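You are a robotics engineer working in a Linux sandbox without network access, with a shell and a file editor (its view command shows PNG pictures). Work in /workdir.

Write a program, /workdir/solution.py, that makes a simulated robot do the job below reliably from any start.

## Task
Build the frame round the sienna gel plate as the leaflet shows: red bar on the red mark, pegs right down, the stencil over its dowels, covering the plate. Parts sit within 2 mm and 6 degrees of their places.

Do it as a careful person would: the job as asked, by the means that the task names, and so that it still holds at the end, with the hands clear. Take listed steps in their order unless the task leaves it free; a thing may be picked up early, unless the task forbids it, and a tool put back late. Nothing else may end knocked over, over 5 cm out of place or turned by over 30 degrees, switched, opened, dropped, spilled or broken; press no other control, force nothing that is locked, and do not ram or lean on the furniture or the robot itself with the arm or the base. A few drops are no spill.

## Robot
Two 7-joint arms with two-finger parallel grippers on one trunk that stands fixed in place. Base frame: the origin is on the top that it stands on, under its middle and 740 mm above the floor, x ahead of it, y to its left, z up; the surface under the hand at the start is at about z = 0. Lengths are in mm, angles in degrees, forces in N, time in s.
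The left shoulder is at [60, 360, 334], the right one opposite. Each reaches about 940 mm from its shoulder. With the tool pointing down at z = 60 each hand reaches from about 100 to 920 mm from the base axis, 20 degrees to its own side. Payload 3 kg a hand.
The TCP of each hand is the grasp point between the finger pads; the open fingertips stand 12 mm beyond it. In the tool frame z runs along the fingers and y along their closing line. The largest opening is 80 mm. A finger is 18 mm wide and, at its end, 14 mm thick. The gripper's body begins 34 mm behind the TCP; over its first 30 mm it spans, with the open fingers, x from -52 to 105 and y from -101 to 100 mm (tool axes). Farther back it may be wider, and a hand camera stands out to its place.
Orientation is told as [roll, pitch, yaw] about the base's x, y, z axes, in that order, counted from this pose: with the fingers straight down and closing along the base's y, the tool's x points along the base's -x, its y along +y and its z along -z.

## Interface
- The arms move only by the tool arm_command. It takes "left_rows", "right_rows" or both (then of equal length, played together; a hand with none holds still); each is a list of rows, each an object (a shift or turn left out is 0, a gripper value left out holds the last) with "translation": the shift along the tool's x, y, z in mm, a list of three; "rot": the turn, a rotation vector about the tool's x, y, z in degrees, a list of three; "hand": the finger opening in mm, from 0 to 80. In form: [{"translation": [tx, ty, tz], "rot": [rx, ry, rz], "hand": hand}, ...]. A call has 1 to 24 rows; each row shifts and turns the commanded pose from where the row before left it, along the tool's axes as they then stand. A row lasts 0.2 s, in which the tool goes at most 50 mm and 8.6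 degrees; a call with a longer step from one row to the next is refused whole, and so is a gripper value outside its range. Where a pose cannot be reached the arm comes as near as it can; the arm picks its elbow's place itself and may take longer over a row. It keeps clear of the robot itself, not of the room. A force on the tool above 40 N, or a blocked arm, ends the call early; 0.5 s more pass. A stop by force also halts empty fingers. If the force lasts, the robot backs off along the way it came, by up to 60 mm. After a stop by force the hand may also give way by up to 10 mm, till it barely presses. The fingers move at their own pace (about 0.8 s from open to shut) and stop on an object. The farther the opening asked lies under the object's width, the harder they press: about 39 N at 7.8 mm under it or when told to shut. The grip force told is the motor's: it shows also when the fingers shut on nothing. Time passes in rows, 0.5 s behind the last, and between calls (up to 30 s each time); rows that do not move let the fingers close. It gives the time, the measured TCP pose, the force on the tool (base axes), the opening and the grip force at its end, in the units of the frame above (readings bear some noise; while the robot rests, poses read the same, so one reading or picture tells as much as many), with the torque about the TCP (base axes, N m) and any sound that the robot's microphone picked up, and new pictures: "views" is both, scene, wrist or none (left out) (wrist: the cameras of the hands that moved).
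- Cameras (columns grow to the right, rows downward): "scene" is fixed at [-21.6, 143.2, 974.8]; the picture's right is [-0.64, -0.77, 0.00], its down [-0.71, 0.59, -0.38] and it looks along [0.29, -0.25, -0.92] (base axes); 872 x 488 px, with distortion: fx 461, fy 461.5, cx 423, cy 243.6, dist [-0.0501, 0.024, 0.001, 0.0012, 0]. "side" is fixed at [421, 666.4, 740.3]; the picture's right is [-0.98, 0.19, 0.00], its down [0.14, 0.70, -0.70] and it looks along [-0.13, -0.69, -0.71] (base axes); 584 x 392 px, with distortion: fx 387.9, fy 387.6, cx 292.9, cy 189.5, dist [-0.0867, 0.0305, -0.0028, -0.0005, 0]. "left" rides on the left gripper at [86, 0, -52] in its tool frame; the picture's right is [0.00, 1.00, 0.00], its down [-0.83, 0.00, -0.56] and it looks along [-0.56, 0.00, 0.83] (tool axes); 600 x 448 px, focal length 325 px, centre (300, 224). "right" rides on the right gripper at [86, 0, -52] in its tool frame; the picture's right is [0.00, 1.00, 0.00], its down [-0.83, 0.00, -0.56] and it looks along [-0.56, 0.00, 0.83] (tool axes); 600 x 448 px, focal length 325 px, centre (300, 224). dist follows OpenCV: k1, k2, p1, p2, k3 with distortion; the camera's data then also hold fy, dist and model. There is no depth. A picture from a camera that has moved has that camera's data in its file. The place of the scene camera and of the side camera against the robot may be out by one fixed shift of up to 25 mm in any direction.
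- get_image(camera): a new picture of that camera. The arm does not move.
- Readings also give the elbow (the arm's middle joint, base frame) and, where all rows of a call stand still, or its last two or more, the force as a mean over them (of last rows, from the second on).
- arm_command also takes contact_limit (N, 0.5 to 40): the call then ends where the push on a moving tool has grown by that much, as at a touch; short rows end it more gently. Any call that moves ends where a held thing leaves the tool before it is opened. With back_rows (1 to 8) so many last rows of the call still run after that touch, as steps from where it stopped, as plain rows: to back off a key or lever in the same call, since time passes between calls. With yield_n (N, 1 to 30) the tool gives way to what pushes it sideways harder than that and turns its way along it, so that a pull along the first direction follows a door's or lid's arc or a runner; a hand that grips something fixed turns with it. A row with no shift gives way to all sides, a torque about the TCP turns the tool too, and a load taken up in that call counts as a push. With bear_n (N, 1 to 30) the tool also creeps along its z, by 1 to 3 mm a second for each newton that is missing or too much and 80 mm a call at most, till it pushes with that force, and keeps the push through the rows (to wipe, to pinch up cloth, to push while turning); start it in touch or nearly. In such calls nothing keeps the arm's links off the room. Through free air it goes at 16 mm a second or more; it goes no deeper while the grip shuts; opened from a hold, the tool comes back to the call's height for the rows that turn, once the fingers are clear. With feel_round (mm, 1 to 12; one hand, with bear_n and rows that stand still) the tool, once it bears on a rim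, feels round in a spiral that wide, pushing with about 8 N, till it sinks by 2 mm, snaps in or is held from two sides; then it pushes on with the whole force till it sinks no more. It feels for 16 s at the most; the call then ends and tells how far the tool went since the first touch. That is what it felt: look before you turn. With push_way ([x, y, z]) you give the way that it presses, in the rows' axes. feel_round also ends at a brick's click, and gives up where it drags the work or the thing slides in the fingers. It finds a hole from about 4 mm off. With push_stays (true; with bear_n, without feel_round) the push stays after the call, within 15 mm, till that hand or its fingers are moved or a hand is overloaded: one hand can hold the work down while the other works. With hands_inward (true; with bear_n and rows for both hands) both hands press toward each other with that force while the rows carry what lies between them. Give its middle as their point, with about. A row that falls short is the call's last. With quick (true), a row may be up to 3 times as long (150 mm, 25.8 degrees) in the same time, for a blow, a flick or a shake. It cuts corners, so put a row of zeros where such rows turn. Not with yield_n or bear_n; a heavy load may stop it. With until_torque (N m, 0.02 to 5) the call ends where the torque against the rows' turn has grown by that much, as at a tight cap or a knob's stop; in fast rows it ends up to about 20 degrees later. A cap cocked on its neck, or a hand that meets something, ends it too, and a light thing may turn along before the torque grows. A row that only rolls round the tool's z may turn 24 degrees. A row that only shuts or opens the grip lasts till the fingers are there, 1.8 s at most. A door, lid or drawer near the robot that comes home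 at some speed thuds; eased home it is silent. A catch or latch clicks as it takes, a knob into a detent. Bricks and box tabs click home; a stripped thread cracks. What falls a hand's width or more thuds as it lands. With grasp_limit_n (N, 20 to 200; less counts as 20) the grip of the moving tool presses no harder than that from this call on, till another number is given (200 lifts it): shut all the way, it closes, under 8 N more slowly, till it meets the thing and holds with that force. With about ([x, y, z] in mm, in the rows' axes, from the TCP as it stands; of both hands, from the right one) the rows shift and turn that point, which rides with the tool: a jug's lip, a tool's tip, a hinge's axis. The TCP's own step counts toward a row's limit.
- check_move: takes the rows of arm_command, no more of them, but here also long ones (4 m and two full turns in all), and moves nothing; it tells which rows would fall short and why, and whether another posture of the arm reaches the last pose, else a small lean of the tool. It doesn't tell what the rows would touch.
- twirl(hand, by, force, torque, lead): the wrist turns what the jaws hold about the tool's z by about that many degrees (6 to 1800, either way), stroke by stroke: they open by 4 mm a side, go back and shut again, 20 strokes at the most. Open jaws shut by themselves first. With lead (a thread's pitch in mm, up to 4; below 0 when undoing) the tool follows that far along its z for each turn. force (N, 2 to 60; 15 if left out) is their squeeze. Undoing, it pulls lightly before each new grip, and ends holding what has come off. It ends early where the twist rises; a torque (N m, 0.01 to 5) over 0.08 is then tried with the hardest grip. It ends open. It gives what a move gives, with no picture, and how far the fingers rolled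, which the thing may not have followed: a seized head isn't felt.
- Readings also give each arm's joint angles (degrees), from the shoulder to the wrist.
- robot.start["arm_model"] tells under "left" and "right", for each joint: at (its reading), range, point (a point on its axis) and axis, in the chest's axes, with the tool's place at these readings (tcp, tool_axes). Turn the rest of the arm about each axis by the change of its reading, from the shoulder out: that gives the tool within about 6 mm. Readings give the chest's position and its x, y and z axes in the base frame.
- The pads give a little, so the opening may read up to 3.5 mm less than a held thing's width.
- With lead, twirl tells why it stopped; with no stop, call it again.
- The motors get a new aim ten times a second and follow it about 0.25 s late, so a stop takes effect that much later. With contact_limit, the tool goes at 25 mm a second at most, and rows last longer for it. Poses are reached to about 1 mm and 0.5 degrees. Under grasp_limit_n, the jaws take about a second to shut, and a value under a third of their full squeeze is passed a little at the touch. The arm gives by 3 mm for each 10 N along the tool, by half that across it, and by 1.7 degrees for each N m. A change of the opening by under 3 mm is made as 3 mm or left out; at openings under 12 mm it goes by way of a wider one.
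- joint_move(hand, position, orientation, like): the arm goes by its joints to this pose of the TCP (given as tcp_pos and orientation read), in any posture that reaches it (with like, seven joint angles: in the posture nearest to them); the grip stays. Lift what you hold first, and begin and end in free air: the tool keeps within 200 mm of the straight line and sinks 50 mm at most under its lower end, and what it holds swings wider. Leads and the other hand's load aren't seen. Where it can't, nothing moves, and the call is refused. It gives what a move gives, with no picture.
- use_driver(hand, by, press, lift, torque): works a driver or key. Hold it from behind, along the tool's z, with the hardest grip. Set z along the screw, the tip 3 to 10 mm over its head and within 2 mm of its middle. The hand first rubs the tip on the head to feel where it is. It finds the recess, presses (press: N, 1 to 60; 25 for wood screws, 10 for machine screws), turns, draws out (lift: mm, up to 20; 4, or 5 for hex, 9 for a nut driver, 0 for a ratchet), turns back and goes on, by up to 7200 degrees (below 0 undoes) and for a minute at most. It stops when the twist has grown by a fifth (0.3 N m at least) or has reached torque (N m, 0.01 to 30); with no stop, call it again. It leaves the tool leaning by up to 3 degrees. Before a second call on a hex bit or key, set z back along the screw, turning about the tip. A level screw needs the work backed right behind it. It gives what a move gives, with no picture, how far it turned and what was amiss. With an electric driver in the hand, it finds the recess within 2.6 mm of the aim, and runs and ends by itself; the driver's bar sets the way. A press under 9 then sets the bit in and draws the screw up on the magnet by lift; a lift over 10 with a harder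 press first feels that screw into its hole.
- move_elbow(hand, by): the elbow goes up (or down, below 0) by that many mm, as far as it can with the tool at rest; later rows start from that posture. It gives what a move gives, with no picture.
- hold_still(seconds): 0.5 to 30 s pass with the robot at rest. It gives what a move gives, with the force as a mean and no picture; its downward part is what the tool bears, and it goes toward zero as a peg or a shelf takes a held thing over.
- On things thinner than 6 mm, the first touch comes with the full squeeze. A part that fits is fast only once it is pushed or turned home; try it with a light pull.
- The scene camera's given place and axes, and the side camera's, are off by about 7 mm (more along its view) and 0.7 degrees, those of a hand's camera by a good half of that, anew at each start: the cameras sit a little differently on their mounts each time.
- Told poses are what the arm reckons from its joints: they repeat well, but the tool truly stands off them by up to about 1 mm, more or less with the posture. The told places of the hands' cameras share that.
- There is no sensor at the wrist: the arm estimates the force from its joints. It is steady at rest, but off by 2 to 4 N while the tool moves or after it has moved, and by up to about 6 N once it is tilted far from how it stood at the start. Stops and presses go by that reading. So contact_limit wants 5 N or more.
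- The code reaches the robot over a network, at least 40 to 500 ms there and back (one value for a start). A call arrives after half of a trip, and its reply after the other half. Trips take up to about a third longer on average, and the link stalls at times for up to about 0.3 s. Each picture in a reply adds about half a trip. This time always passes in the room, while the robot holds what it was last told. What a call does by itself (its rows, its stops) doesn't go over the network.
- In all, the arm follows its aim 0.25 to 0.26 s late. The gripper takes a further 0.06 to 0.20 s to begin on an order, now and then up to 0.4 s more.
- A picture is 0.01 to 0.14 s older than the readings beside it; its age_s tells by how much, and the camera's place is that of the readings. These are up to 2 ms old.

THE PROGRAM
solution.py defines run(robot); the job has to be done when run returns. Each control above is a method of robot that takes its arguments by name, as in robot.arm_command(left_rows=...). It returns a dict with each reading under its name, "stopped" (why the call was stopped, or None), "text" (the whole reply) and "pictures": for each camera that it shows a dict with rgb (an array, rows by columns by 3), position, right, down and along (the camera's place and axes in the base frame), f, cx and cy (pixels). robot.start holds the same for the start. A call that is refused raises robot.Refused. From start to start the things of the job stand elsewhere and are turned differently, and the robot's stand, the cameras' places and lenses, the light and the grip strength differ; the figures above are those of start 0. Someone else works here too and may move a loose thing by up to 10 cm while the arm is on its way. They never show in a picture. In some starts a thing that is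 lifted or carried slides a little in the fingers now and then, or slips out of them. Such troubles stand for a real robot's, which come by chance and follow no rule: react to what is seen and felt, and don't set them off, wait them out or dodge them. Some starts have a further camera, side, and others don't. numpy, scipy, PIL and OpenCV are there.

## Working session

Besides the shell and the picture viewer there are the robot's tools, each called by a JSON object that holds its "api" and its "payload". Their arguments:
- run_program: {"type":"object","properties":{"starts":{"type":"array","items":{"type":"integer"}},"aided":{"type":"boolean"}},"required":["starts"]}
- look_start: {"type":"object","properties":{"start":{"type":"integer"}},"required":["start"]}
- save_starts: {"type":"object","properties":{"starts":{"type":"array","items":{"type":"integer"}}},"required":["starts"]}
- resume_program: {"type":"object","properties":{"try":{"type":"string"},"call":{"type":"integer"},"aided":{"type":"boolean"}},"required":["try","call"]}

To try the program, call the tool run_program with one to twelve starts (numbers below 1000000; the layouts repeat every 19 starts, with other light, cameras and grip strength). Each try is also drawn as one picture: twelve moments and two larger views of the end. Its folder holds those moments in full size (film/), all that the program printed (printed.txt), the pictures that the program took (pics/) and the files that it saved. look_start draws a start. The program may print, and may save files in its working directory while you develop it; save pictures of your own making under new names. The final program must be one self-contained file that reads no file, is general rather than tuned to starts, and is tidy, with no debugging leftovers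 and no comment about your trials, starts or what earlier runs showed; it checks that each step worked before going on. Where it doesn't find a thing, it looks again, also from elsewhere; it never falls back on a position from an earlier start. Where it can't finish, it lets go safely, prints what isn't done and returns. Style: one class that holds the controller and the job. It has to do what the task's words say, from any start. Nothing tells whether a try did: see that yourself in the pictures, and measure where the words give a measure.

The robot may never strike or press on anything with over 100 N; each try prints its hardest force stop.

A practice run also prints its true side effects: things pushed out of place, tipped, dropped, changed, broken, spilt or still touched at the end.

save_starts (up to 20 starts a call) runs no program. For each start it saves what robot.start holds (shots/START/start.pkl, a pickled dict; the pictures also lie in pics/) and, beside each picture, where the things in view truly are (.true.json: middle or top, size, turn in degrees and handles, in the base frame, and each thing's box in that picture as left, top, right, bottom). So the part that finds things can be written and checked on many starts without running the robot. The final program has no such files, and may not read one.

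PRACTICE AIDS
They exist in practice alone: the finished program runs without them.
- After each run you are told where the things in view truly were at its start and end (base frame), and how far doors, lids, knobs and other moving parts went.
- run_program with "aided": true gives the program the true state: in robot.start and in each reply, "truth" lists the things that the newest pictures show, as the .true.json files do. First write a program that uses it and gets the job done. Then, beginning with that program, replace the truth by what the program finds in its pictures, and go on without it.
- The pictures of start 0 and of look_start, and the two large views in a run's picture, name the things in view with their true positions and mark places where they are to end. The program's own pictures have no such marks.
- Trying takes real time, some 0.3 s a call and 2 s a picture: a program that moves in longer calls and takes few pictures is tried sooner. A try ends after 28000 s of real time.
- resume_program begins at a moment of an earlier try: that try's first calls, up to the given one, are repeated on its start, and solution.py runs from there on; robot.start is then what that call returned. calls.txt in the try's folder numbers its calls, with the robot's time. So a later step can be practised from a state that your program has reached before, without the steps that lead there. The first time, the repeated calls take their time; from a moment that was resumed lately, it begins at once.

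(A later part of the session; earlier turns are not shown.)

```bash
cd /workdir && ls && wc -l src/*.py dev/*.py
```

```text
dev
pics
runs
shots
solution.py
src
start0
   201 src/a_head.py
   169 src/b_arm.py
   128 src/c_fit.py
   212 src/d_find.py
    96 src/e_plan.py
   356 src/f_job.py
    34 dev/base.py
     7 dev/build.py
  1162 dev/core.py
    36 dev/data.py
    16 dev/draw.py
    17 dev/drops.py
    21 dev/exp1.py
    26 dev/exp2.py
    37 dev/exp3.py
    29 dev/exp4.py
    34 dev/exp5.py
    24 dev/exp6.py
    41 dev/exp7.py
    12 dev/exp8.py
    12 dev/exp9.py
    48 dev/exp_common.py
    31 dev/meas.py
    35 dev/meas2.py
    26 dev/meas3.py
    37 dev/meas4.py
    31 dev/meas5.py
    19 dev/mont.py
    20 dev/rec.py
    36 dev/replay.py
    19 dev/slides.py
    14 dev/slips.py
     5 dev/sub.py
    20 dev/t_find.py
    15 dev/t_find2.py
    10 dev/t_show.py
    54 dev/trace.py
   103 dev/vis.py
  3193 total
```

```bash
cd /workdir && cat src/a_head.py src/b_arm.py
```

```text
"""Builds the registration frame round the gel plate, in the order of its leaflet.

Poses are 4 x 4 matrices in the robot's base frame; lengths are in mm and angles in degrees.
"""
from functools import cache
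from itertools import permutations, product
from types import SimpleNamespace

import cv2
import numpy as np
from numpy.linalg import inv, norm
from scipy.spatial.transform import Rotation

HANDS = {'left': 1, 'right': -1}
FINGERS_DOWN = np.diag([-1.0, 1.0, -1.0, 1.0])
CAMERA_PLACE = np.array([86.0, 0.0, -52.0])
CAMERA_LEAN = 34
TIP = 12.3
CELL = 2
UP = np.array([0.0, 0.0, 1.0])


def frame(x=0.0, y=0.0, z=0.0, roll=0.0, pitch=0.0, yaw=0.0):
    """The pose with this place and these turns about x, y and z, in that order."""
    pose = np.eye(4)
    pose[:3, :3] = Rotation.from_euler('xyz', [roll, pitch, yaw], degrees=True).as_matrix()
    pose[:3, 3] = x, y, z
    return pose


def tool_pose(point, yaw=0.0, pitch=0.0):
    return frame(*point, 0, pitch, yaw) @ FINGERS_DOWN


def raised(pose, height):
    return frame(z=height) @ pose


def nudged(pose, shift=(0, 0, 0), turn=(0, 0, 0)):
    """The pose shifted, and turned about its own origin, along the base's axes."""
    result = pose.copy()
    result[:3, :3] = Rotation.from_rotvec(turn, degrees=True).as_matrix() @ pose[:3, :3]
    result[:3, 3] += shift
    return result


def gap(start, goal):
    """The shift and the turn that nudge start onto goal."""
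    turn = Rotation.from_matrix(goal[:3, :3] @ start[:3, :3].T).as_rotvec(degrees=True)
    return goal[:3, 3] - start[:3, 3], turn


def placed(pose, points):
    return np.asarray(points, float) @ pose[:3, :3].T + pose[:3, 3]


def unit(vector):
    return vector / (norm(vector, axis=-1, keepdims=True) + 1e-12)


def heading(vector):
    return np.degrees(np.arctan2(vector[1], vector[0]))


def wrapped(angle, middle=0.0):
    return (angle - middle + 180) % 360 - 180 + middle


def rectangle(x0, x1, y0, y1, z):
    corners = [(x0, y0, z), (x1, y0, z), (x1, y1, z), (x0, y1, z)]
    return list(zip(corners, corners[1:] + corners[:1]))


def shape(boxes=(), rods=(), lines=(), rings=(), spacing=3.0):
    """A model: solid boxes (x0, x1, y0, y1, z0, z1) and rods along z (radius, z0, z1), with
    points strung along its straight edges (from, to) and its round ones (x, y, z, radius)."""
    points, tangents = [np.empty((0, 3))], [np.empty((0, 3))]
    for start, end in np.array(lines, float).reshape(-1, 2, 3):
        length = norm(end - start)
        steps = np.linspace(1.5, length - 1.5, max(3, int(length / spacing)))
        points.append(start + np.outer(steps, unit(end - start)))
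        tangents.append(np.tile(unit(end - start), (len(steps), 1)))
    angles = np.linspace(0, 2 * np.pi, 24, endpoint=False)
    for x, y, z, radius in rings:
        points.append([x, y, z] + radius * np.c_[np.cos(angles), np.sin(angles), 0 * angles])
        tangents.append(np.c_[-np.sin(angles), np.cos(angles), 0 * angles])
    boxes = np.array(boxes, float).reshape(-1, 3, 2)
    solids = [np.array(list(product(*box))) for box in boxes]
    solids += [np.array([(r * np.cos(a), r * np.sin(a), z) for a in angles for z in ends]) for r, *ends in rods]
    return SimpleNamespace(points=np.vstack(points), tangents=np.vstack(tangents), boxes=boxes, rods=rods, solids=solids)


def bar_shape(length, height, lap, notch_side, wide_holes=()):
    """A 20 mm wide bar along x with a drilled half lap at +-lap; notch_side is 1 for the top."""
    face, end = notch_side * height / 2, length / 2
    floor = face - notch_side * 8
    stops = [-end, -lap - 10.45, -lap + 10.45, lap - 10.45, lap + 10.45, end]
    spans = list(zip(stops, stops[1:], [face, floor, face, floor, face]))
    profile = [(-end, -face), *((x, z) for x0, x1, z in spans for x in (x0, x1)), (end, -face)]
    lines = [((x, -10, z), (x, 10, z)) for x, z in profile]
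    for (x0, z0), (x1, z1) in zip(profile, profile[1:] + profile[:1]):
        lines += [((x0, y, z0), (x1, y, z1)) for y in (-10, 10)]
    rings = [(x, 0, z, 4.1) for x in (-lap, lap) for z in (-face, floor)]
    rings += [(x, 0, z, 6.05) for x in wide_holes for z in (-face, face)]
    boxes = [(-end, end, -10, 10, *sorted((-face, floor)))]
    boxes += [(x0, x1, -10, 10, -height / 2, height / 2) for x0, x1, _ in spans[::2]]
    return shape(boxes, lines=lines, rings=rings)


def finger_shape(opening):
    """The fingers in the tool's frame. Their edges are where the dark pads meet the white fingers."""
    boxes, lines = [], []
    for side in (1, -1):
        def out(y):
            return side * (opening / 2 + y)
        boxes += [(-11, 11, *sorted((out(-1), out(16))), -7, 12),
                  (-12, 12, *sorted((out(5), out(28))), -34, -4)]
        lines += [((8.8, out(9.4), -6), (8.8, out(9.4), 9)), ((8, out(7.4), -6.4), (-8, out(7.4), -6.4))]
    return shape(boxes), shape(lines=lines, spacing=1)


@cache
def hand_points(opening):
    """Points on the fingers, and on the gripper's body, camera and wrist, in the tool's frame."""
    fingers = [(x, side * (opening / 2 + y), z) for x in (-9, -3, 3, 9) for side in (1, -1)
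               for y, z in ((0, TIP), (5, TIP), (10, TIP), (14.3, TIP), (0, 4), (14.3, 4), (16, -5), (22, -15), (28, -25))]
    body = [*product(range(-30, 31, 10), range(-104, 105, 8), (-29,)),
            *product(range(-54, -30, 8), range(-24, 25, 8), (-39,)),
            *((x, y, z) for x, z in ((45, -45), (60, -52), (76, -55), (86, -48), (98, -43), (113, -65)) for y in (-16, 0, 16)),
            *((60 * np.cos(angle), 60 * np.sin(angle), z) for angle in np.arange(12) * np.pi / 6 for z in (-110, -190, -270))]
    return np.array(fingers + body)


def kind(model, colour, stances, tips=0.0, width=0.0):
    """A kind of thing.

    colour: the ranges of log(red / green) and log(blue / green) against the base's wood, and of
    log(blue) against the surroundings. stances: the ways that it can rest, each as the
    (length, width, height) of the coloured patch seen from above, with its poses about that patch.
    tips: how high above its middle the fingertips hold it. width: what they close on."""
    return SimpleNamespace(**vars(model), colour=np.reshape(colour, (3, 2)), stances=stances, tips=tips, width=width)


def bar_kind(colour, tips, length, height, *details):
    rolls = [frame(z=height / 2), frame(z=height / 2, roll=180), frame(z=10, roll=90), frame(z=10, roll=-90)]
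    return kind(bar_shape(length, height, *details), colour, [((length, 20, height), rolls)], tips, 20)


# The base's origin is the middle of its top, with x toward the red mark. The bars and the
# stencil's rail run along their x and the rods along their z; z is up in the finished frame.
RED = (0.45, 1.4, 0.0, 0.5, -2, 0.3)
BASE = kind(
    shape(boxes=[(-100, 100, -125, 125, -12, -3), (-40, 40, -65.5, 65.5, 0, 8), (-38, 38, -63.5, 63.5, 8, 15.5),
                 *((-100, 100, y0, y1, -3, 0) for y0, y1 in ((-125, -100.4), (-79.6, 79.6), (100.4, 125)))],
          lines=[*rectangle(-100, 100, -125, 125, 0), *rectangle(54, 74, -70, 70, 0),
                 *rectangle(-37.7, 37.7, -63.2, 63.2, 16),
                 *rectangle(-86.4, 86.4, 79.6, 100.4, 0), *rectangle(-86.4, 86.4, -100.4, -79.6, 0)],
          rings=[(x, y, -3, 4.1) for x in (-64, 64) for y in (-90, 90)]),
    RED, [((140, 20, 12), [frame(0, -64 * side, 12, yaw=90 * side) for side in (1, -1)])])
TRAY_RIM = [(-39, -64.5, 8), (39, -64.5, 8), (39, 64.5, 8), (-39, 64.5, 8)]
BOARD = shape([(-115, 185, -365, 365, -24, -12)])
FITTINGS = shape([(-88, -62, -345, -155, -12, 8), (-88, -62, 170, 270, -12, -4),
                  *((x, x + 50, y, y + 50, -12, -2) for x in (-110, 60) for y in (-137, 87))])
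SURROUNDINGS = shape([*((193 + 15 * step, 410, -225, 225, -24, 21 * step) for step in range(13)),
                      (-130, 130, -630, -440, -24, 70), (-300, 410, -750, -630, -24, 900)])
ROBOT_ROOM = [(shape([(0, 105, -70, 70, 0, 900)]), frame()),
              *((shape(rods=[(102, 0, 420)]), frame(60, 360 * side)) for side in HANDS.values())]
KINDS = {
    'side bar': bar_kind((0.0, 0.15, 0.04, 0.25, -2, -0.1), 2.2, 172, 19, 64, 1),
    'red bar': bar_kind(RED, 0.7, 224, 16, 90, -1, (-40, 40)),
    'pale bar': bar_kind((-0.02, 0.1, -0.14, 0.02, -0.4, 0.7), 0.7, 224, 16, 90, -1),
    'stencil': kind(
        shape(boxes=[(-66, 66, -11, 11, -6, 6), (-66, 66, 11, 105, -6, -5.5)],
              lines=[*rectangle(-66, 66, -11, 11, 6), *rectangle(-66, 66, -11, 11, -5.5),
                     *rectangle(-66, 66, 11, 105, -5.5)[1:]],
              rings=[(x, 0, z, 6.5) for x in (-40, 40) for z in (-6, 6)]),
        (-0.22, -0.05, 0.15, 0.38, -3, -0.3),
        [((132, 22, 12), [frame(z=z, roll=roll, yaw=yaw) for z, roll in ((6.8, 0), (10, 16)) for yaw in (0, 180)])],
        -2.8, 22),
    'peg': kind(
        shape(rods=[(7.8, 6.8, 17.1), (3.8, -17.1, 6.8)],
              rings=[(0, 0, 17.4, 7.6), (0, 0, 6.5, 7.6), (0, 0, -17.4, 3.1)]),
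        (-0.02, 0.3, -2.5, -0.28, -3, 0.3),
        [((15, 15, 35), [frame(z=17.5)]), ((15, 15, 12), [frame(z=17.5, roll=180)]),
         ((35, 11, 9), [frame(z=7, pitch=82, yaw=yaw) for yaw in (0, 180)])],
        8, 16),
    'dowel': kind(
        shape(rods=[(6, -16.5, 16.5)], rings=[(0, 0, s * z, r) for s in (1, -1) for z, r in ((18, 4.5), (16.5, 6))]),
        (-0.23, -0.08, 0.16, 0.45, 0.27, 3),
        [((9, 9, 36), [frame(z=18)]), ((33, 5, 11), [frame(z=6, pitch=90)])],
        1.2, 12),
}
# The parts and their places on the base, in the leaflet's order.
STEPS = [
    *(('side bar', frame(0, y, 6.5)) for y in (-90, 90)),
    ('red bar', frame(64, 0, 8, yaw=90)),
    ('pale bar', frame(-64, 0, 8, yaw=90)),
    *(('peg', frame(x, y, 10)) for x, y in ((64, 90), (-64, -90), (-64, 90), (64, -90))),
    *(('dowel', frame(64, y, 18)) for y in (-40, 40)),
    ('stencil', frame(64, 0, 22.8, yaw=90)),
]


class FrameBuilder:
    """The controller of both arms, and the job. A step that does not work raises RuntimeError."""

    def __init__(self, robot):
        self.robot = robot
        self.state = robot.start
        self.mounts = {hand: frame(*CAMERA_PLACE, -CAMERA_LEAN, 0, 90) for hand in HANDS}
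        self.casts = {hand: (0.18, -0.31) for hand in HANDS}
        self.base = None
        self.slots = [SimpleNamespace(kind=name, pose=pose, filled=False, done=False) for name, pose in STEPS]
        self.parts = []
        self.mistaken = []
        self.postures = {}
        self.tried = []
        self.last_seen = None
        self.strayed = False
        self.load = None

    # ------------------------------------------------------------------ moving the arms

    def tool(self, hand):
        return frame(*self.state[f'{hand}_tcp_pos'], *self.state[f'{hand}_orientation']) @ FINGERS_DOWN

    def opening(self, hand):
        return self.state[f'{hand}_grip_width']

    def force(self, hand):
        return np.array(self.state.get(f'{hand}_mean force', self.state[f'{hand}_force']))

    @staticmethod
    def other(hand):
        return 'left' if hand == 'right' else 'right'

    @staticmethod
    def rows(start, goals, step, turn):
        """Rows of at most step mm and turn degrees that lead from start through the goals."""
        rows = []
        for goal in goals:
            shift, twist = gap(start, goal)
            count = int(np.ceil(max(norm(shift) / step, norm(twist) / turn, 1)))
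            for _ in range(count):
                rows.append({'translation': (shift @ start[:3, :3] / count).tolist(),
                             'rot': (twist @ start[:3, :3] / count).tolist()})
                start = nudged(start, shift / count, twist / count)
        return rows

    def play(self, hand, rows, look=False, **options):
        """Plays the rows; with look, ends at rest with a picture. Gives why it stopped, or None."""
        rows = rows + [{}] * (3 if look else 0)
        for first in range(0, len(rows), 24):
            views = {'views': 'wrist'} if look and first + 24 >= len(rows) else {}
            self.state = self.robot.arm_command(**{f'{hand}_rows': rows[first:first + 24]}, **views, **options)
            if self.state['stopped']:
                break
        return self.state['stopped']

    def move(self, hand, goals, step=45, turn=8, opening=None, **options):
        """Goes through the goals on straight lines; being stopped on the way is a failure."""
        rows = self.rows(self.tool(hand), goals, step, turn)
        if opening is not None:
            rows[0]['hand'] = float(opening)
        stopped = self.play(hand, rows, **options)
        if stopped:
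            raise RuntimeError(stopped)

    def rise(self, hand, height, step=10, **options):
        self.move(hand, [raised(self.tool(hand), height)], step, **options)

    def set_fingers(self, hand, opening):
        self.play(hand, [{'hand': float(opening)}])

    @staticmethod
    def wrist_yaw(hand, pose):
        """The tool's yaw and the middle of the range that the wrist allows for it at that place."""
        middle = heading(pose[:2, 3] - [60, 360 * HANDS[hand]]) - 45 * HANDS[hand]
        return wrapped(heading(pose[:3, 1]) - 90, middle), middle

    @staticmethod
    def arm_span(hand, pose):
        """The line from the shoulder to the wrist."""
        return pose[:3, 3] - 220 * pose[:3, 2] - [60, 360 * HANDS[hand], 334]

    def route(self, hand, start, goal, height, count=8, via=()):
        """Poses that lead up to this height, across by the via points and down.

        They turn the way that the wrist can, and keep away from the shoulder lest the elbow swing out."""
        first, last = (raised(pose, max(0, height - pose[2, 3])) for pose in (start, goal))
        spin = (self.wrist_yaw(hand, goal)[0] - self.wrist_yaw(hand, start)[0]) * UP
        shift, lean = gap(first, nudged(last, turn=-spin))
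        corners = np.array([first[:2, 3], *via, last[:2, 3]])
        marks = np.r_[0, np.cumsum(norm(np.diff(corners, axis=0), axis=1) + 0.01)]
        least = min(400, *(norm(self.arm_span(hand, pose)) for pose in (first, last)))
        way = []
        for t in np.union1d(np.linspace(0, 1, count + 1), marks / marks[-1]):
            pose = nudged(nudged(first, shift * t, lean * t), turn=spin * t)
            pose[:2, 3] = [np.interp(t * marks[-1], marks, values) for values in corners.T]
            span = self.arm_span(hand, pose)
            pose[:2, 3] += unit(span[:2]) * max(0, np.sqrt(max(0, least ** 2 - span[2] ** 2)) - norm(span[:2]))
            way.append(pose)
        return [*way, goal]

    def way_round(self, hand, goal):
        """Via points that carry a rod round the frame: beside the plate are gaps that no finger fits into."""
        start, end = (placed(inv(self.base), (pose @ self.load.pose)[:3, 3])[:2] for pose in (self.tool(hand), goal))
        corners = list(product((-115, 125), (-150, 150)))
        gates = [(np.where(end[0] > 0, 125, -115), end[1]), (end[0], 150 * np.sign(end[1]))]
        vias = [[*turns, *gate] for count in range(3) for turns in permutations(corners, count)
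                for gate in ([], gates[:1], gates[1:])]

        def risk(via):
            stops = np.array([start, *via, end])
            return sum(norm(b - a) * (1 + 12 * (np.abs(np.linspace(a, b, 40)) < (88, 114)).all(1).mean())
                       for a, b in zip(stops, stops[1:]))
        offset = (goal - goal @ self.load.pose)[:2, 3]
        return [placed(self.base, (x, y, 0))[:2] + offset for x, y in min(vias, key=risk)]

    def travel(self, hand, goal, opening=None, look=False):
        """Goes to the goal over all that is known to stand in the way; a load is carried low."""
        points, lowest, step, via = hand_points(80), 120, 45, ()
        if self.load and self.load.hand == hand:
            model = KINDS[self.load.kind]
            points, lowest, step = np.vstack([hand_points(20), placed(self.load.pose, model.points)]), 54, 25
            via = self.way_round(hand, goal) if model.rods else ()
        heights = self.relief(self.obstacles(), 8)
        for height in range(lowest, 250, 6):
            way = self.route(hand, self.tool(hand), goal, height, 40, via)
            if all(self.clearance(heights, pose, points) > 8 for pose in way[2:-3]):
                break
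        for via in (via, (), ()):
            self.move(hand, self.route(hand, self.tool(hand), goal, height, 6, via)[:-1], step, opening=opening)
            if self.at(hand, way[-2]):
                self.move(hand, [goal], step, look=look)
                break
        if not self.at(hand, goal):
            raise RuntimeError(f'the {hand} arm did not get where it was sent')

    def at(self, hand, pose):
        shift, turn = gap(self.tool(hand), pose)
        return norm(shift) < 12 and norm(turn) < 5

    def park(self, hand):
        """Takes the hand aside, and the arm back to the posture that it first had there."""
        middle = 0 if self.base is None else round(self.base[1, 3], -1)
        point, yaw = (480, middle + 490 * HANDS[hand], 330), 20 * HANDS[hand]
        if not self.at(hand, tool_pose(point, yaw)):
            try:
                self.travel(hand, tool_pose(point, yaw))
            except RuntimeError:
                if hand not in self.postures or self.tool(hand)[2, 3] < 150:
                    raise
        joints = self.state[f'{hand}_joint angles']
        if np.abs(np.subtract(joints, self.postures.setdefault(hand, joints))).max() > 35:
            self.state = self.robot.joint_move(hand=hand, position=list(point), orientation=[0, 0, yaw], like=self.postures[hand])

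    def use(self, hand):
        """Clears the table for this hand."""
        self.park(self.other(hand))

    def reaches(self, hand, goals):
        """Whether the robot says that the hand can go through these goals."""
        self.use(hand)
        stops = [self.tool(hand), *goals]
        way = [pose for start, goal in zip(stops, goals) for pose in self.route(hand, start, goal, 100, 6)]
        try:
            return 'every row is in reach' in self.robot.check_move(**{f'{hand}_rows': self.rows(stops[0], way, 2000, 180)})['text']
        except self.robot.Refused:
            return False
```

```bash
cd /workdir && cat src/c_fit.py src/d_find.py
```

```text
    # ------------------------------------------------------------------ fitting models to pictures

    def view(self, hand):
        """The hand's picture from the last reply, with the place of its calibrated camera."""
        picture = self.state['pictures'][hand]
        return SimpleNamespace(
            hand=hand, tool=self.tool(hand), camera=self.tool(hand) @ self.mounts[hand], opening=self.opening(hand),
            focal=picture['f'], centre=np.array([picture['cx'], picture['cy']]) - 0.5,
            image=cv2.GaussianBlur(picture['rgb'].astype(np.float32), (0, 0), 0.7))

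    @staticmethod
    def project(view, points):
        """Pixels of the points, and the points in the camera's axes."""
        local = placed(inv(view.camera), points)
        return local[..., :2] / np.maximum(local[..., 2:], 1) * view.focal + view.centre, local

    @staticmethod
    def sample(image, pixels):
        pixels = pixels.astype(np.float32)
        return cv2.remap(image, pixels[..., 0], pixels[..., 1], cv2.INTER_LINEAR, borderMode=cv2.BORDER_REPLICATE)

    @staticmethod
    def hidden(points, eye, model, pose):
        """Which of the points the model at this pose hides from the eye."""
        start = placed(inv(pose), points)
        ray = placed(inv(pose), eye) - start + 1e-7
        cuts = (model.boxes + [0.03, -0.03] - start[:, None, :, None]) / ray[:, None, :, None]
        enter, leave = cuts.min(3).max(2), cuts.max(3).min(2)
        result = ((enter < leave) & (leave > 0) & (enter < 1)).any(1)
        for radius, z0, z1 in model.rods:
            square = (ray[:, :2] ** 2).sum(1)
            middle = -(start[:, :2] * ray[:, :2]).sum(1) / square
            miss = ((start[:, :2] + middle[:, None] * ray[:, :2]) ** 2).sum(1)
            half = np.sqrt(np.maximum((radius - 0.05) ** 2 - miss, 0) / square)
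            cuts = ([z0 + 0.03, z1 - 0.03] - start[:, 2:]) / ray[:, 2:]
            enter, leave = np.maximum(middle - half, cuts.min(1)), np.minimum(middle + half, cuts.max(1))
            result |= (enter < leave) & (leave > 0) & (enter < 1)
        return result

    def visible(self, view, points, covers):
        """Which of the points lie in the picture, hidden by none of the (model, pose) covers."""
        pixels, local = self.project(view, points)
        seen = (local[:, 2] > 20) & (pixels > 3).all(1) & (pixels < np.array(view.image.shape[1::-1]) - 4).all(1)
        for model, pose in covers:
            seen[seen] = ~self.hidden(points[seen], view.camera[:3, 3], model, pose)
        return seen

    def find_edges(self, model, pose, view, covers, reach):
        """Looks for the picture's edge within reach pixels of each visible edge point of the model.

        Gives for each point the offset to that edge, its contrast, how the offset changes with the
        pose, and whether the point lies on an edge that runs along the model's length."""
        points, tangents = [model.points], [model.tangents]
        eye = placed(inv(pose), view.camera[:3, 3])
        for radius, z0, z1 in model.rods:
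            if norm(eye[:2]) > radius:
                for side in (1, -1):
                    angle = np.radians(heading(eye)) + side * np.arccos(radius / norm(eye[:2]))
                    heights = np.arange(z0 + 1, z1 - 0.5, 1.5)
                    points.append([(radius * np.cos(angle), radius * np.sin(angle), z) for z in heights])
                    tangents.append(np.tile(UP, (len(heights), 1)))
        points, tangents = placed(pose, np.vstack(points)), np.vstack(tangents)
        seen = self.visible(view, points, [(model, pose), *covers])
        points, tangents = points[seen], tangents[seen]
        if not seen.any():
            return np.empty((0, 9))
        pixels, local = self.project(view, points)
        along = unit(self.project(view, points + 0.1 * tangents @ pose[:3, :3].T)[0] - pixels)
        across = along[:, ::-1] * [1, -1]
        offsets = np.arange(-reach - 1.5, reach + 1.6, 0.5)
        line = pixels[:, None] + offsets[:, None] * across[:, None]
        profile = np.mean([self.sample(view.image, line + step * along[:, None]) for step in (-1.2, 0, 1.2)], 0)
        contrast = norm(profile[:, 4:] - profile[:, :-4], axis=2)
        before, here, after, offsets = contrast[:, :-2], contrast[:, 1:-1], contrast[:, 2:], offsets[3:-3]
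        merit = ((here >= before) & (here > after)) * np.minimum(here, 40) * np.exp(-(offsets / reach) ** 2)
        best = np.arange(len(points)), merit.argmax(1)
        bend = np.minimum(before[best] - 2 * here[best] + after[best], -1e-6)
        offset = offsets[best[1]] + np.clip((before[best] - after[best]) / bend / 4, -0.5, 0.5)
        slope = np.c_[across, -(across * local[:, :2]).sum(1) / local[:, 2]] * view.focal / local[:, 2:]
        slope = slope @ view.camera[:3, :3].T
        lengthwise = np.abs(tangents[:, 2 if model.rods else 0]) > 0.999
        return np.c_[offset, here[best] * (merit[best] > 0), slope,
                     np.radians(np.cross(points - pose[:3, 3], slope)), lengthwise]

    def fit(self, model, guess, views, doubt, covers=(), reach=8, fingers=True):
        """Moves the model from the guess onto the edges in the views.

        doubt is how far the guess may be out: in mm along, and degrees about, the model's axes.
        Gives the pose and its quality, the share of the model's edges that were found."""
        axes = np.kron(np.eye(2), guess[:3, :3])
        trust = axes @ np.diag(np.array(doubt, float) ** -2) @ axes.T
        covers = [[*covers, self.fingers(view)] if fingers else covers for view in views]
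        pose = guess
        for reach in [reach, *(r for r in (10, 7, 5, 3, 2, 1.5) if r < reach), 1.5]:
            edges = np.vstack([self.find_edges(model, pose, *seen, reach) for seen in zip(views, covers)])
            if len(edges) < 20:
                return guess, 0.0
            offset, contrast, slope, step = edges[:, 0], edges[:, 1], edges[:, 2:8], np.zeros(6)
            for width in reach * np.array([0.6, 0.6, 0.3, 0.3, 0.3]):
                weight = np.clip(contrast / 20 - 0.15, 0, 1) / (1 + ((offset - slope @ step) / width) ** 2) ** 2
                weighted = slope.T * weight * min(1, 3 / reach) ** 2
                step = np.linalg.solve(weighted @ slope + trust, weighted @ offset + trust @ np.hstack(gap(pose, guess)))
            pose = nudged(pose, step[:3], step[3:])
        found = np.clip(contrast / 6 - 0.5, 0, 1) * np.exp(-((offset - slope @ step) / 0.9) ** 2)
        groups = [found[edges[:, 8] == kind] for kind in (0, 1)]
        return pose, float(np.average([group.sum() / (len(group) + 2) for group in groups],
                                      weights=[min(len(group), 25) for group in groups]))

    def best_fit(self, model, guesses, *details, **options):
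        return max((self.fit(model, guess, *details, **options) for guess in guesses),
                   key=lambda fit: fit[1], default=(None, 0.0))

    def calibrate_on_fingers(self, view, twist=0.001):
        """Corrects the camera's place on the hand so that the fingers stand where they are seen."""
        edges = finger_shape(view.opening)[1]
        shifts = np.array(list(product(np.arange(-12, 12.1, 0.8), repeat=3)))
        shifts += placed(inv(view.tool), view.camera[:3, 3]) - CAMERA_PLACE
        light = np.log(view.image.mean(2) + 8)
        outer, inner = (self.sample(light, self.project(view, placed(view.tool, points + shifts[:, None]))[0])
                        for points in (edges.points + np.sign(edges.points) * [0, step, 0] for step in (0.6, -0.6)))
        shift = shifts[np.clip(outer - inner, -0.4, 0.4).mean(1).argmax()]
        tool, quality = self.fit(edges, view.tool @ frame(*shift), [view], (2, 2, 2, twist, 0.001, twist),
                                 reach=3, fingers=False)
        if quality > 0.5:
            view.camera = view.tool @ inv(tool) @ view.camera
            self.mounts[view.hand] = inv(view.tool) @ view.camera
        return quality

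    # ------------------------------------------------------------------ finding things

    def likeness(self, view, model):
        """For each pixel, from 0 to 1, how well it has the model's colour."""
        red, green, blue = np.log(view.image + 4).transpose(2, 0, 1)
        around = np.log(cv2.medianBlur(view.image[..., 2].astype(np.uint8), 61) + 4.0)
        if model.colour[2, 1] < 0:
            around = np.maximum(around, np.median(blue))
        cast = self.casts[view.hand]
        tint = np.dstack([red - green - cast[0], blue - green - cast[1], blue - around])
        excess = (tint - np.clip(tint, *model.colour.T)) / [0.05, 0.06, 0.12]
        return np.exp(-(excess ** 2).sum(2)).astype(np.float32)

    def patches(self, view, likeness, length, width, height):
        """Level patches of this size, at this height, that stand out in the likeness: (match, pose)."""
        layers = np.dstack([likeness, np.log(view.image + 8)])
        cell, eye, along = (2.0 if length > 50 else 1.0), view.camera[:3, 3], view.camera[:3, 2]
        middle = eye + along * (height - eye[2]) / along[2]
        count = int(2.2 * norm(middle - eye) / cell)
        lens = np.array([[view.focal, 0, view.centre[0]], [0, view.focal, view.centre[1]], [0, 0, 1]])
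        inner, rim, outer = (tuple(int((size + margin) / cell) // 2 * 2 + 1 for size in (length, width))
                             for margin in (0, 4, 24))
        found = []
        for yaw in np.arange(0, 180, 400 / length) if length > width else [0]:
            plane = frame(*middle, yaw=yaw) @ frame(-count * cell / 2, -count * cell / 2)
            mapping = lens @ (inv(view.camera) @ plane)[:3, [0, 1, 3]] @ np.diag([cell, cell, 1])
            flat = cv2.warpPerspective(layers, mapping, (count, count), flags=cv2.WARP_INVERSE_MAP | cv2.INTER_LINEAR,
                                       borderMode=cv2.BORDER_REPLICATE)
            inside, near, far = (cv2.boxFilter(flat[..., 0], -1, box, normalize=False) for box in (inner, rim, outer))
            match = inside / (np.prod(inner) + far - near)
            across_x, across_y = (cv2.transform(np.abs(cv2.Sobel(flat, -1, *way)), np.array([[0, 1, 1, 1]]))
                                  for way in ((1, 0), (0, 1)))
            edge = cv2.blur((across_y - across_x) / (across_y + across_x + 0.6), (inner[0], 1))
            score = match * (1 + np.roll(edge, inner[1] // 2, 0) + np.roll(edge, -(inner[1] // 2), 0))
            for row, column in np.argwhere((score == cv2.dilate(score, np.ones((9, 9)))) & (match > 0.3)):
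                found.append((score[row, column], match[row, column], plane, column * cell, row * cell))
        best = []
        for _, match, plane, *place in sorted(found, key=lambda peak: -peak[0])[:200]:
            pose = plane @ frame(*place)
            if len(best) < 7 and all(norm(pose[:2, 3] - other[:2, 3]) > max(10, length / 5) for _, other in best):
                best.append((float(match), pose))
        return best

    @staticmethod
    def fingers(view):
        return finger_shape(view.opening)[0], view.tool

    @staticmethod
    def relief(things, margin=0):
        """A map of the heights of these (model, pose) things, each widened by margin mm."""
        heights = np.zeros((1800 // CELL, 900 // CELL), np.float32)
        solids = [placed(pose, corners) for model, pose in things for corners in model.solids]
        for corners in sorted(solids, key=lambda corners: corners[:, 2].max()):
            outline = cv2.convexHull(np.round((corners[:, :2] + [0, 900]) / CELL).astype(np.int32))
            cv2.fillConvexPoly(heights, outline, float(corners[:, 2].max()))
        return cv2.dilate(heights, np.ones((2 * margin // CELL + 1,) * 2))

    @staticmethod
    def height_at(heights, points):
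        cells = np.round((points[..., :2] + [0, 900]) / CELL).astype(int)
        return heights[np.clip(cells[..., 1], 0, len(heights) - 1), np.clip(cells[..., 0], 0, heights.shape[1] - 1)]

    def fixed_things(self):
        """The board, the base and what has been built on it, as (model, pose)."""
        built = [(KINDS[slot.kind], self.base @ slot.pose) for slot in self.slots if slot.done]
        return [(BOARD, self.base), (FITTINGS, self.base), (BASE, self.base), *built]

    def rests(self, view, patch, height, floors):
        """The patch slid along its line of sight to each level where a thing of this height can stand."""
        eye, found = view.camera[:3, 3], []
        ray = (patch[:3, 3] - eye) / (patch[2, 3] - eye[2])
        for floor in np.unique(np.round(floors)):
            spot = eye + ray * (floor + height - eye[2])
            under = spot + np.array(list(product((-3, 3), (-3, 3), (0,))))
            if any((np.abs(self.height_at(heights, under) - floor) < 1).any() for heights in floors):
                found.append(nudged(patch, spot - height * UP - patch[:3, 3]))
        return found

    def find(self, view, name):
        """What in the view may be a part of this kind, the surest first."""
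        model, fixed = KINDS[name], self.fixed_things()
        floors = [self.relief(fixed[:1]), self.relief([fixed[0], *fixed[2:]])]
        solid = cv2.erode(floors[1], np.ones((3, 3)))
        if self.strayed:
            others = fixed + [(KINDS[part.kind], part.pose) for part in self.parts if part.kind != name]
            floors += [self.relief(others, margin) for margin in ((0,) if model.rods else (10, 50))]
        likeness, found = self.likeness(view, model), []
        if name == 'dowel':
            rim, local = self.project(view, placed(self.base, TRAY_RIM))
            if local[:, 2].min() > 50:
                cv2.polylines(likeness, [rim.astype(np.int32)], True, 0, int(7 * view.focal / local[:, 2].mean()))
        for size, stances in model.stances:
            for match, patch in self.patches(view, likeness, *size[:2], size[2] + 12):
                for guess in [rest @ stance for rest in self.rests(view, patch, size[2], floors) for stance in stances]:
                    pose, quality = self.fit_loose(model, guess, view)
                    points = placed(pose, model.points)
                    shown = self.visible(view, points, [self.fingers(view)]).mean()
                    sunk = (points[:, 2] < self.height_at(solid, points) - 5).mean()
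                    merit = quality * match * shown * (sunk < 0.08) * (1 if pose[2, 2] > 0.9 else 0.8)
                    found.append(SimpleNamespace(kind=name, pose=pose, merit=merit))
        return sorted(found, key=lambda part: -part.merit)

    def fit_loose(self, model, guess, view, reach=4):
        """Fits a part that rests as guessed. A long one may lean on something, if that fits clearly better."""
        covers, upright = self.fixed_things(), np.abs(guess[2, :3]) > 0.9
        resting = np.r_[np.where(upright, 0.3, 3), np.where(upright, 3, 0.2)]
        if model.rods:
            return self.fit(model, guess, [view], resting, covers, reach)
        guesses = [guess @ frame(y=y) for y in (-3, 3)]
        level, leaning = (self.best_fit(model, guesses, [view], doubt, covers, reach + 1)
                          for doubt in (resting, (4, 3, 3, 3 if model is KINDS['stencil'] else 0.2, 3, 3)))
        return leaning if leaning[1] > level[1] + 0.1 else level

    def look_down(self, hand, x, y, height=340):
        """Takes a picture straight down from this place."""
        self.use(hand)
        self.travel(hand, tool_pose((x, y, height), 0, CAMERA_LEAN) @ frame(*-CAMERA_PLACE), opening=80, look=True)
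        return self.view(hand)

    def assembly(self):
        """One model of the base with the bars that are in place."""
        pieces = [(BASE, frame()), *((KINDS[slot.kind], slot.pose) for slot in self.slots[:4] if slot.done)]
        solids = [placed(pose, corners) for model, pose in pieces for corners in model.solids]
        return SimpleNamespace(points=np.vstack([placed(pose, model.points) for model, pose in pieces]),
                               tangents=np.vstack([model.tangents @ pose[:3, :3].T for model, pose in pieces]),
                               boxes=np.array([np.c_[corners.min(0), corners.max(0)] for corners in solids]), rods=())

    def track_base(self, view, covers=()):
        """Follows the base, which shifts a little with its board under the work."""
        pose, quality = self.fit(self.assembly(), self.base, [view], (3, 3, 1.5, 0.2, 0.2, 0.6),
                                 [*self.fixed_things()[7:], *covers])
        if quality < 0.4:
            raise RuntimeError('the base is not seen where it was')
        self.base = frame(*pose[:3, 3], yaw=heading(pose[:3, 0]))

    def find_base(self):
        """Finds the base by its red mark, or by the red bar once that covers the mark."""
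        length, width, _ = (KINDS['red bar'] if self.slots[2].done else BASE).stances[0][0]
        for hand, x, y in (('right', 330, -40), ('right', 330, -300), ('left', 330, 240), ('left', 380, 0)):
            view = self.look_down(hand, x, y)
            self.calibrate_on_fingers(view)
            patches = self.patches(view, self.likeness(view, BASE), length, width, 24 + 16 * self.slots[2].done)
            guesses = [frame(*patch[:2, 3], 12, yaw=heading(patch[:3, 0])) @ stance
                       for _, patch in patches for stance in BASE.stances[0][1]]
            pose, quality = self.best_fit(self.assembly(), guesses, [view], (5, 5, 3, 0.5, 0.5, 2), reach=10)
            if quality > 0.5:
                self.base = frame(*pose[:3, 3], yaw=heading(pose[:3, 0]))
                return
        raise RuntimeError('the base is not found')

    def calibrate(self, hand):
        """Sets the camera's place by the fingers, and its lean and colour cast by the level wooden base."""
        for height in (290, 260, 320):
            view = self.look_down(hand, self.base[0, 3] + 10, self.base[1, 3], height)
            self.calibrate_on_fingers(view)
            pose, quality = self.fit(self.assembly(), self.base, [view], (5, 5, 5, 1, 1, 1))
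            view.camera = nudged(view.camera, turn=np.degrees(np.cross(pose[:3, 2], UP)))
            if quality > 0.5 and self.calibrate_on_fingers(view, 0.5) > 0.5:
                self.track_base(view)
                wood = placed(self.base, list(product((-92, -84, 90), range(-70, 71, 10), (0,))))
                red, green, blue = np.log(np.median(self.sample(view.image, self.project(view, wood[None])[0])[0], 0) + 4)
                self.casts[hand] = red - green, blue - green
                return view
        raise RuntimeError(f'the {hand} camera cannot be calibrated')

    def loose(self, name):
        return [part for part in self.parts if part.kind == name]

    def forget(self, part):
        self.parts = [other for other in self.parts if other is not part]

    def missing(self, name):
        return sum(slot.kind == name and not slot.done for slot in self.slots) - len(self.loose(name))

    def note_parts(self, view):
        """Adds what the view shows to the list of loose parts, and keeps the surest of each kind."""
        for name, model in KINDS.items():
            seats = [(slot.done, self.base @ slot.pose) for slot in self.slots if slot.kind == name]
            if all(done for done, _ in seats):
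                continue
            taken = [seat for done, seat in seats if done]
            found = [part for part in self.find(view, name) if part.merit > 0.2]
            for part, wrong in product(found, self.mistaken):
                part.merit *= 0.75 if wrong.kind == name and self.clash(model, part.pose, wrong.pose) else 1
            kept = []
            for part in sorted(found + self.loose(name), key=lambda part: -part.merit):
                others = taken + [other.pose for other in kept]
                if part.merit > (0.25 if model.rods else 0.36) and not any(self.clash(model, part.pose, o) for o in others):
                    kept.append(part)
                    part.rivals = [rival.pose for rival in found if norm(rival.pose[:3, 3] - part.pose[:3, 3]) < 30]
            self.parts = [part for part in self.parts if part.kind != name] + kept[:sum(not done for done, _ in seats)]

    @staticmethod
    def clash(model, pose, other):
        """Whether two parts of one kind would be in each other's place."""
        offset = np.abs(placed(inv(other), pose[:3, 3]))
        return norm(pose[:2, 3] - other[:2, 3]) < 22 if model.rods else offset[0] < 150 and norm(offset[1:]) < 17

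    def survey(self, names, near=None):
        """Looks down from one place after another till no part of these kinds is missing."""
        places = self.base[:3, 3] + [
            (25, -280, 315), (25, 280, 315), (10, 0, 315), (-85, 220, 255), (-85, -230, 255),
            (60, 400, 315), (60, -400, 315), (-80, 0, 255), (80, 170, 235), (80, -170, 235)]
        if near is not None:
            places = [np.clip(near + 300 * UP, places.min(0), [*places.max(0)[:2], 290]), *places]
        for x, y, height in places:
            if not any(self.missing(name) for name in names):
                break
            hand = 'left' if y > self.base[1, 3] / 2 else 'right'
            if self.reaches(hand, [tool_pose((x, y, height), 0, CAMERA_LEAN) @ frame(*-CAMERA_PLACE)]):
                self.note_parts(self.look_down(hand, x, y, height))
```

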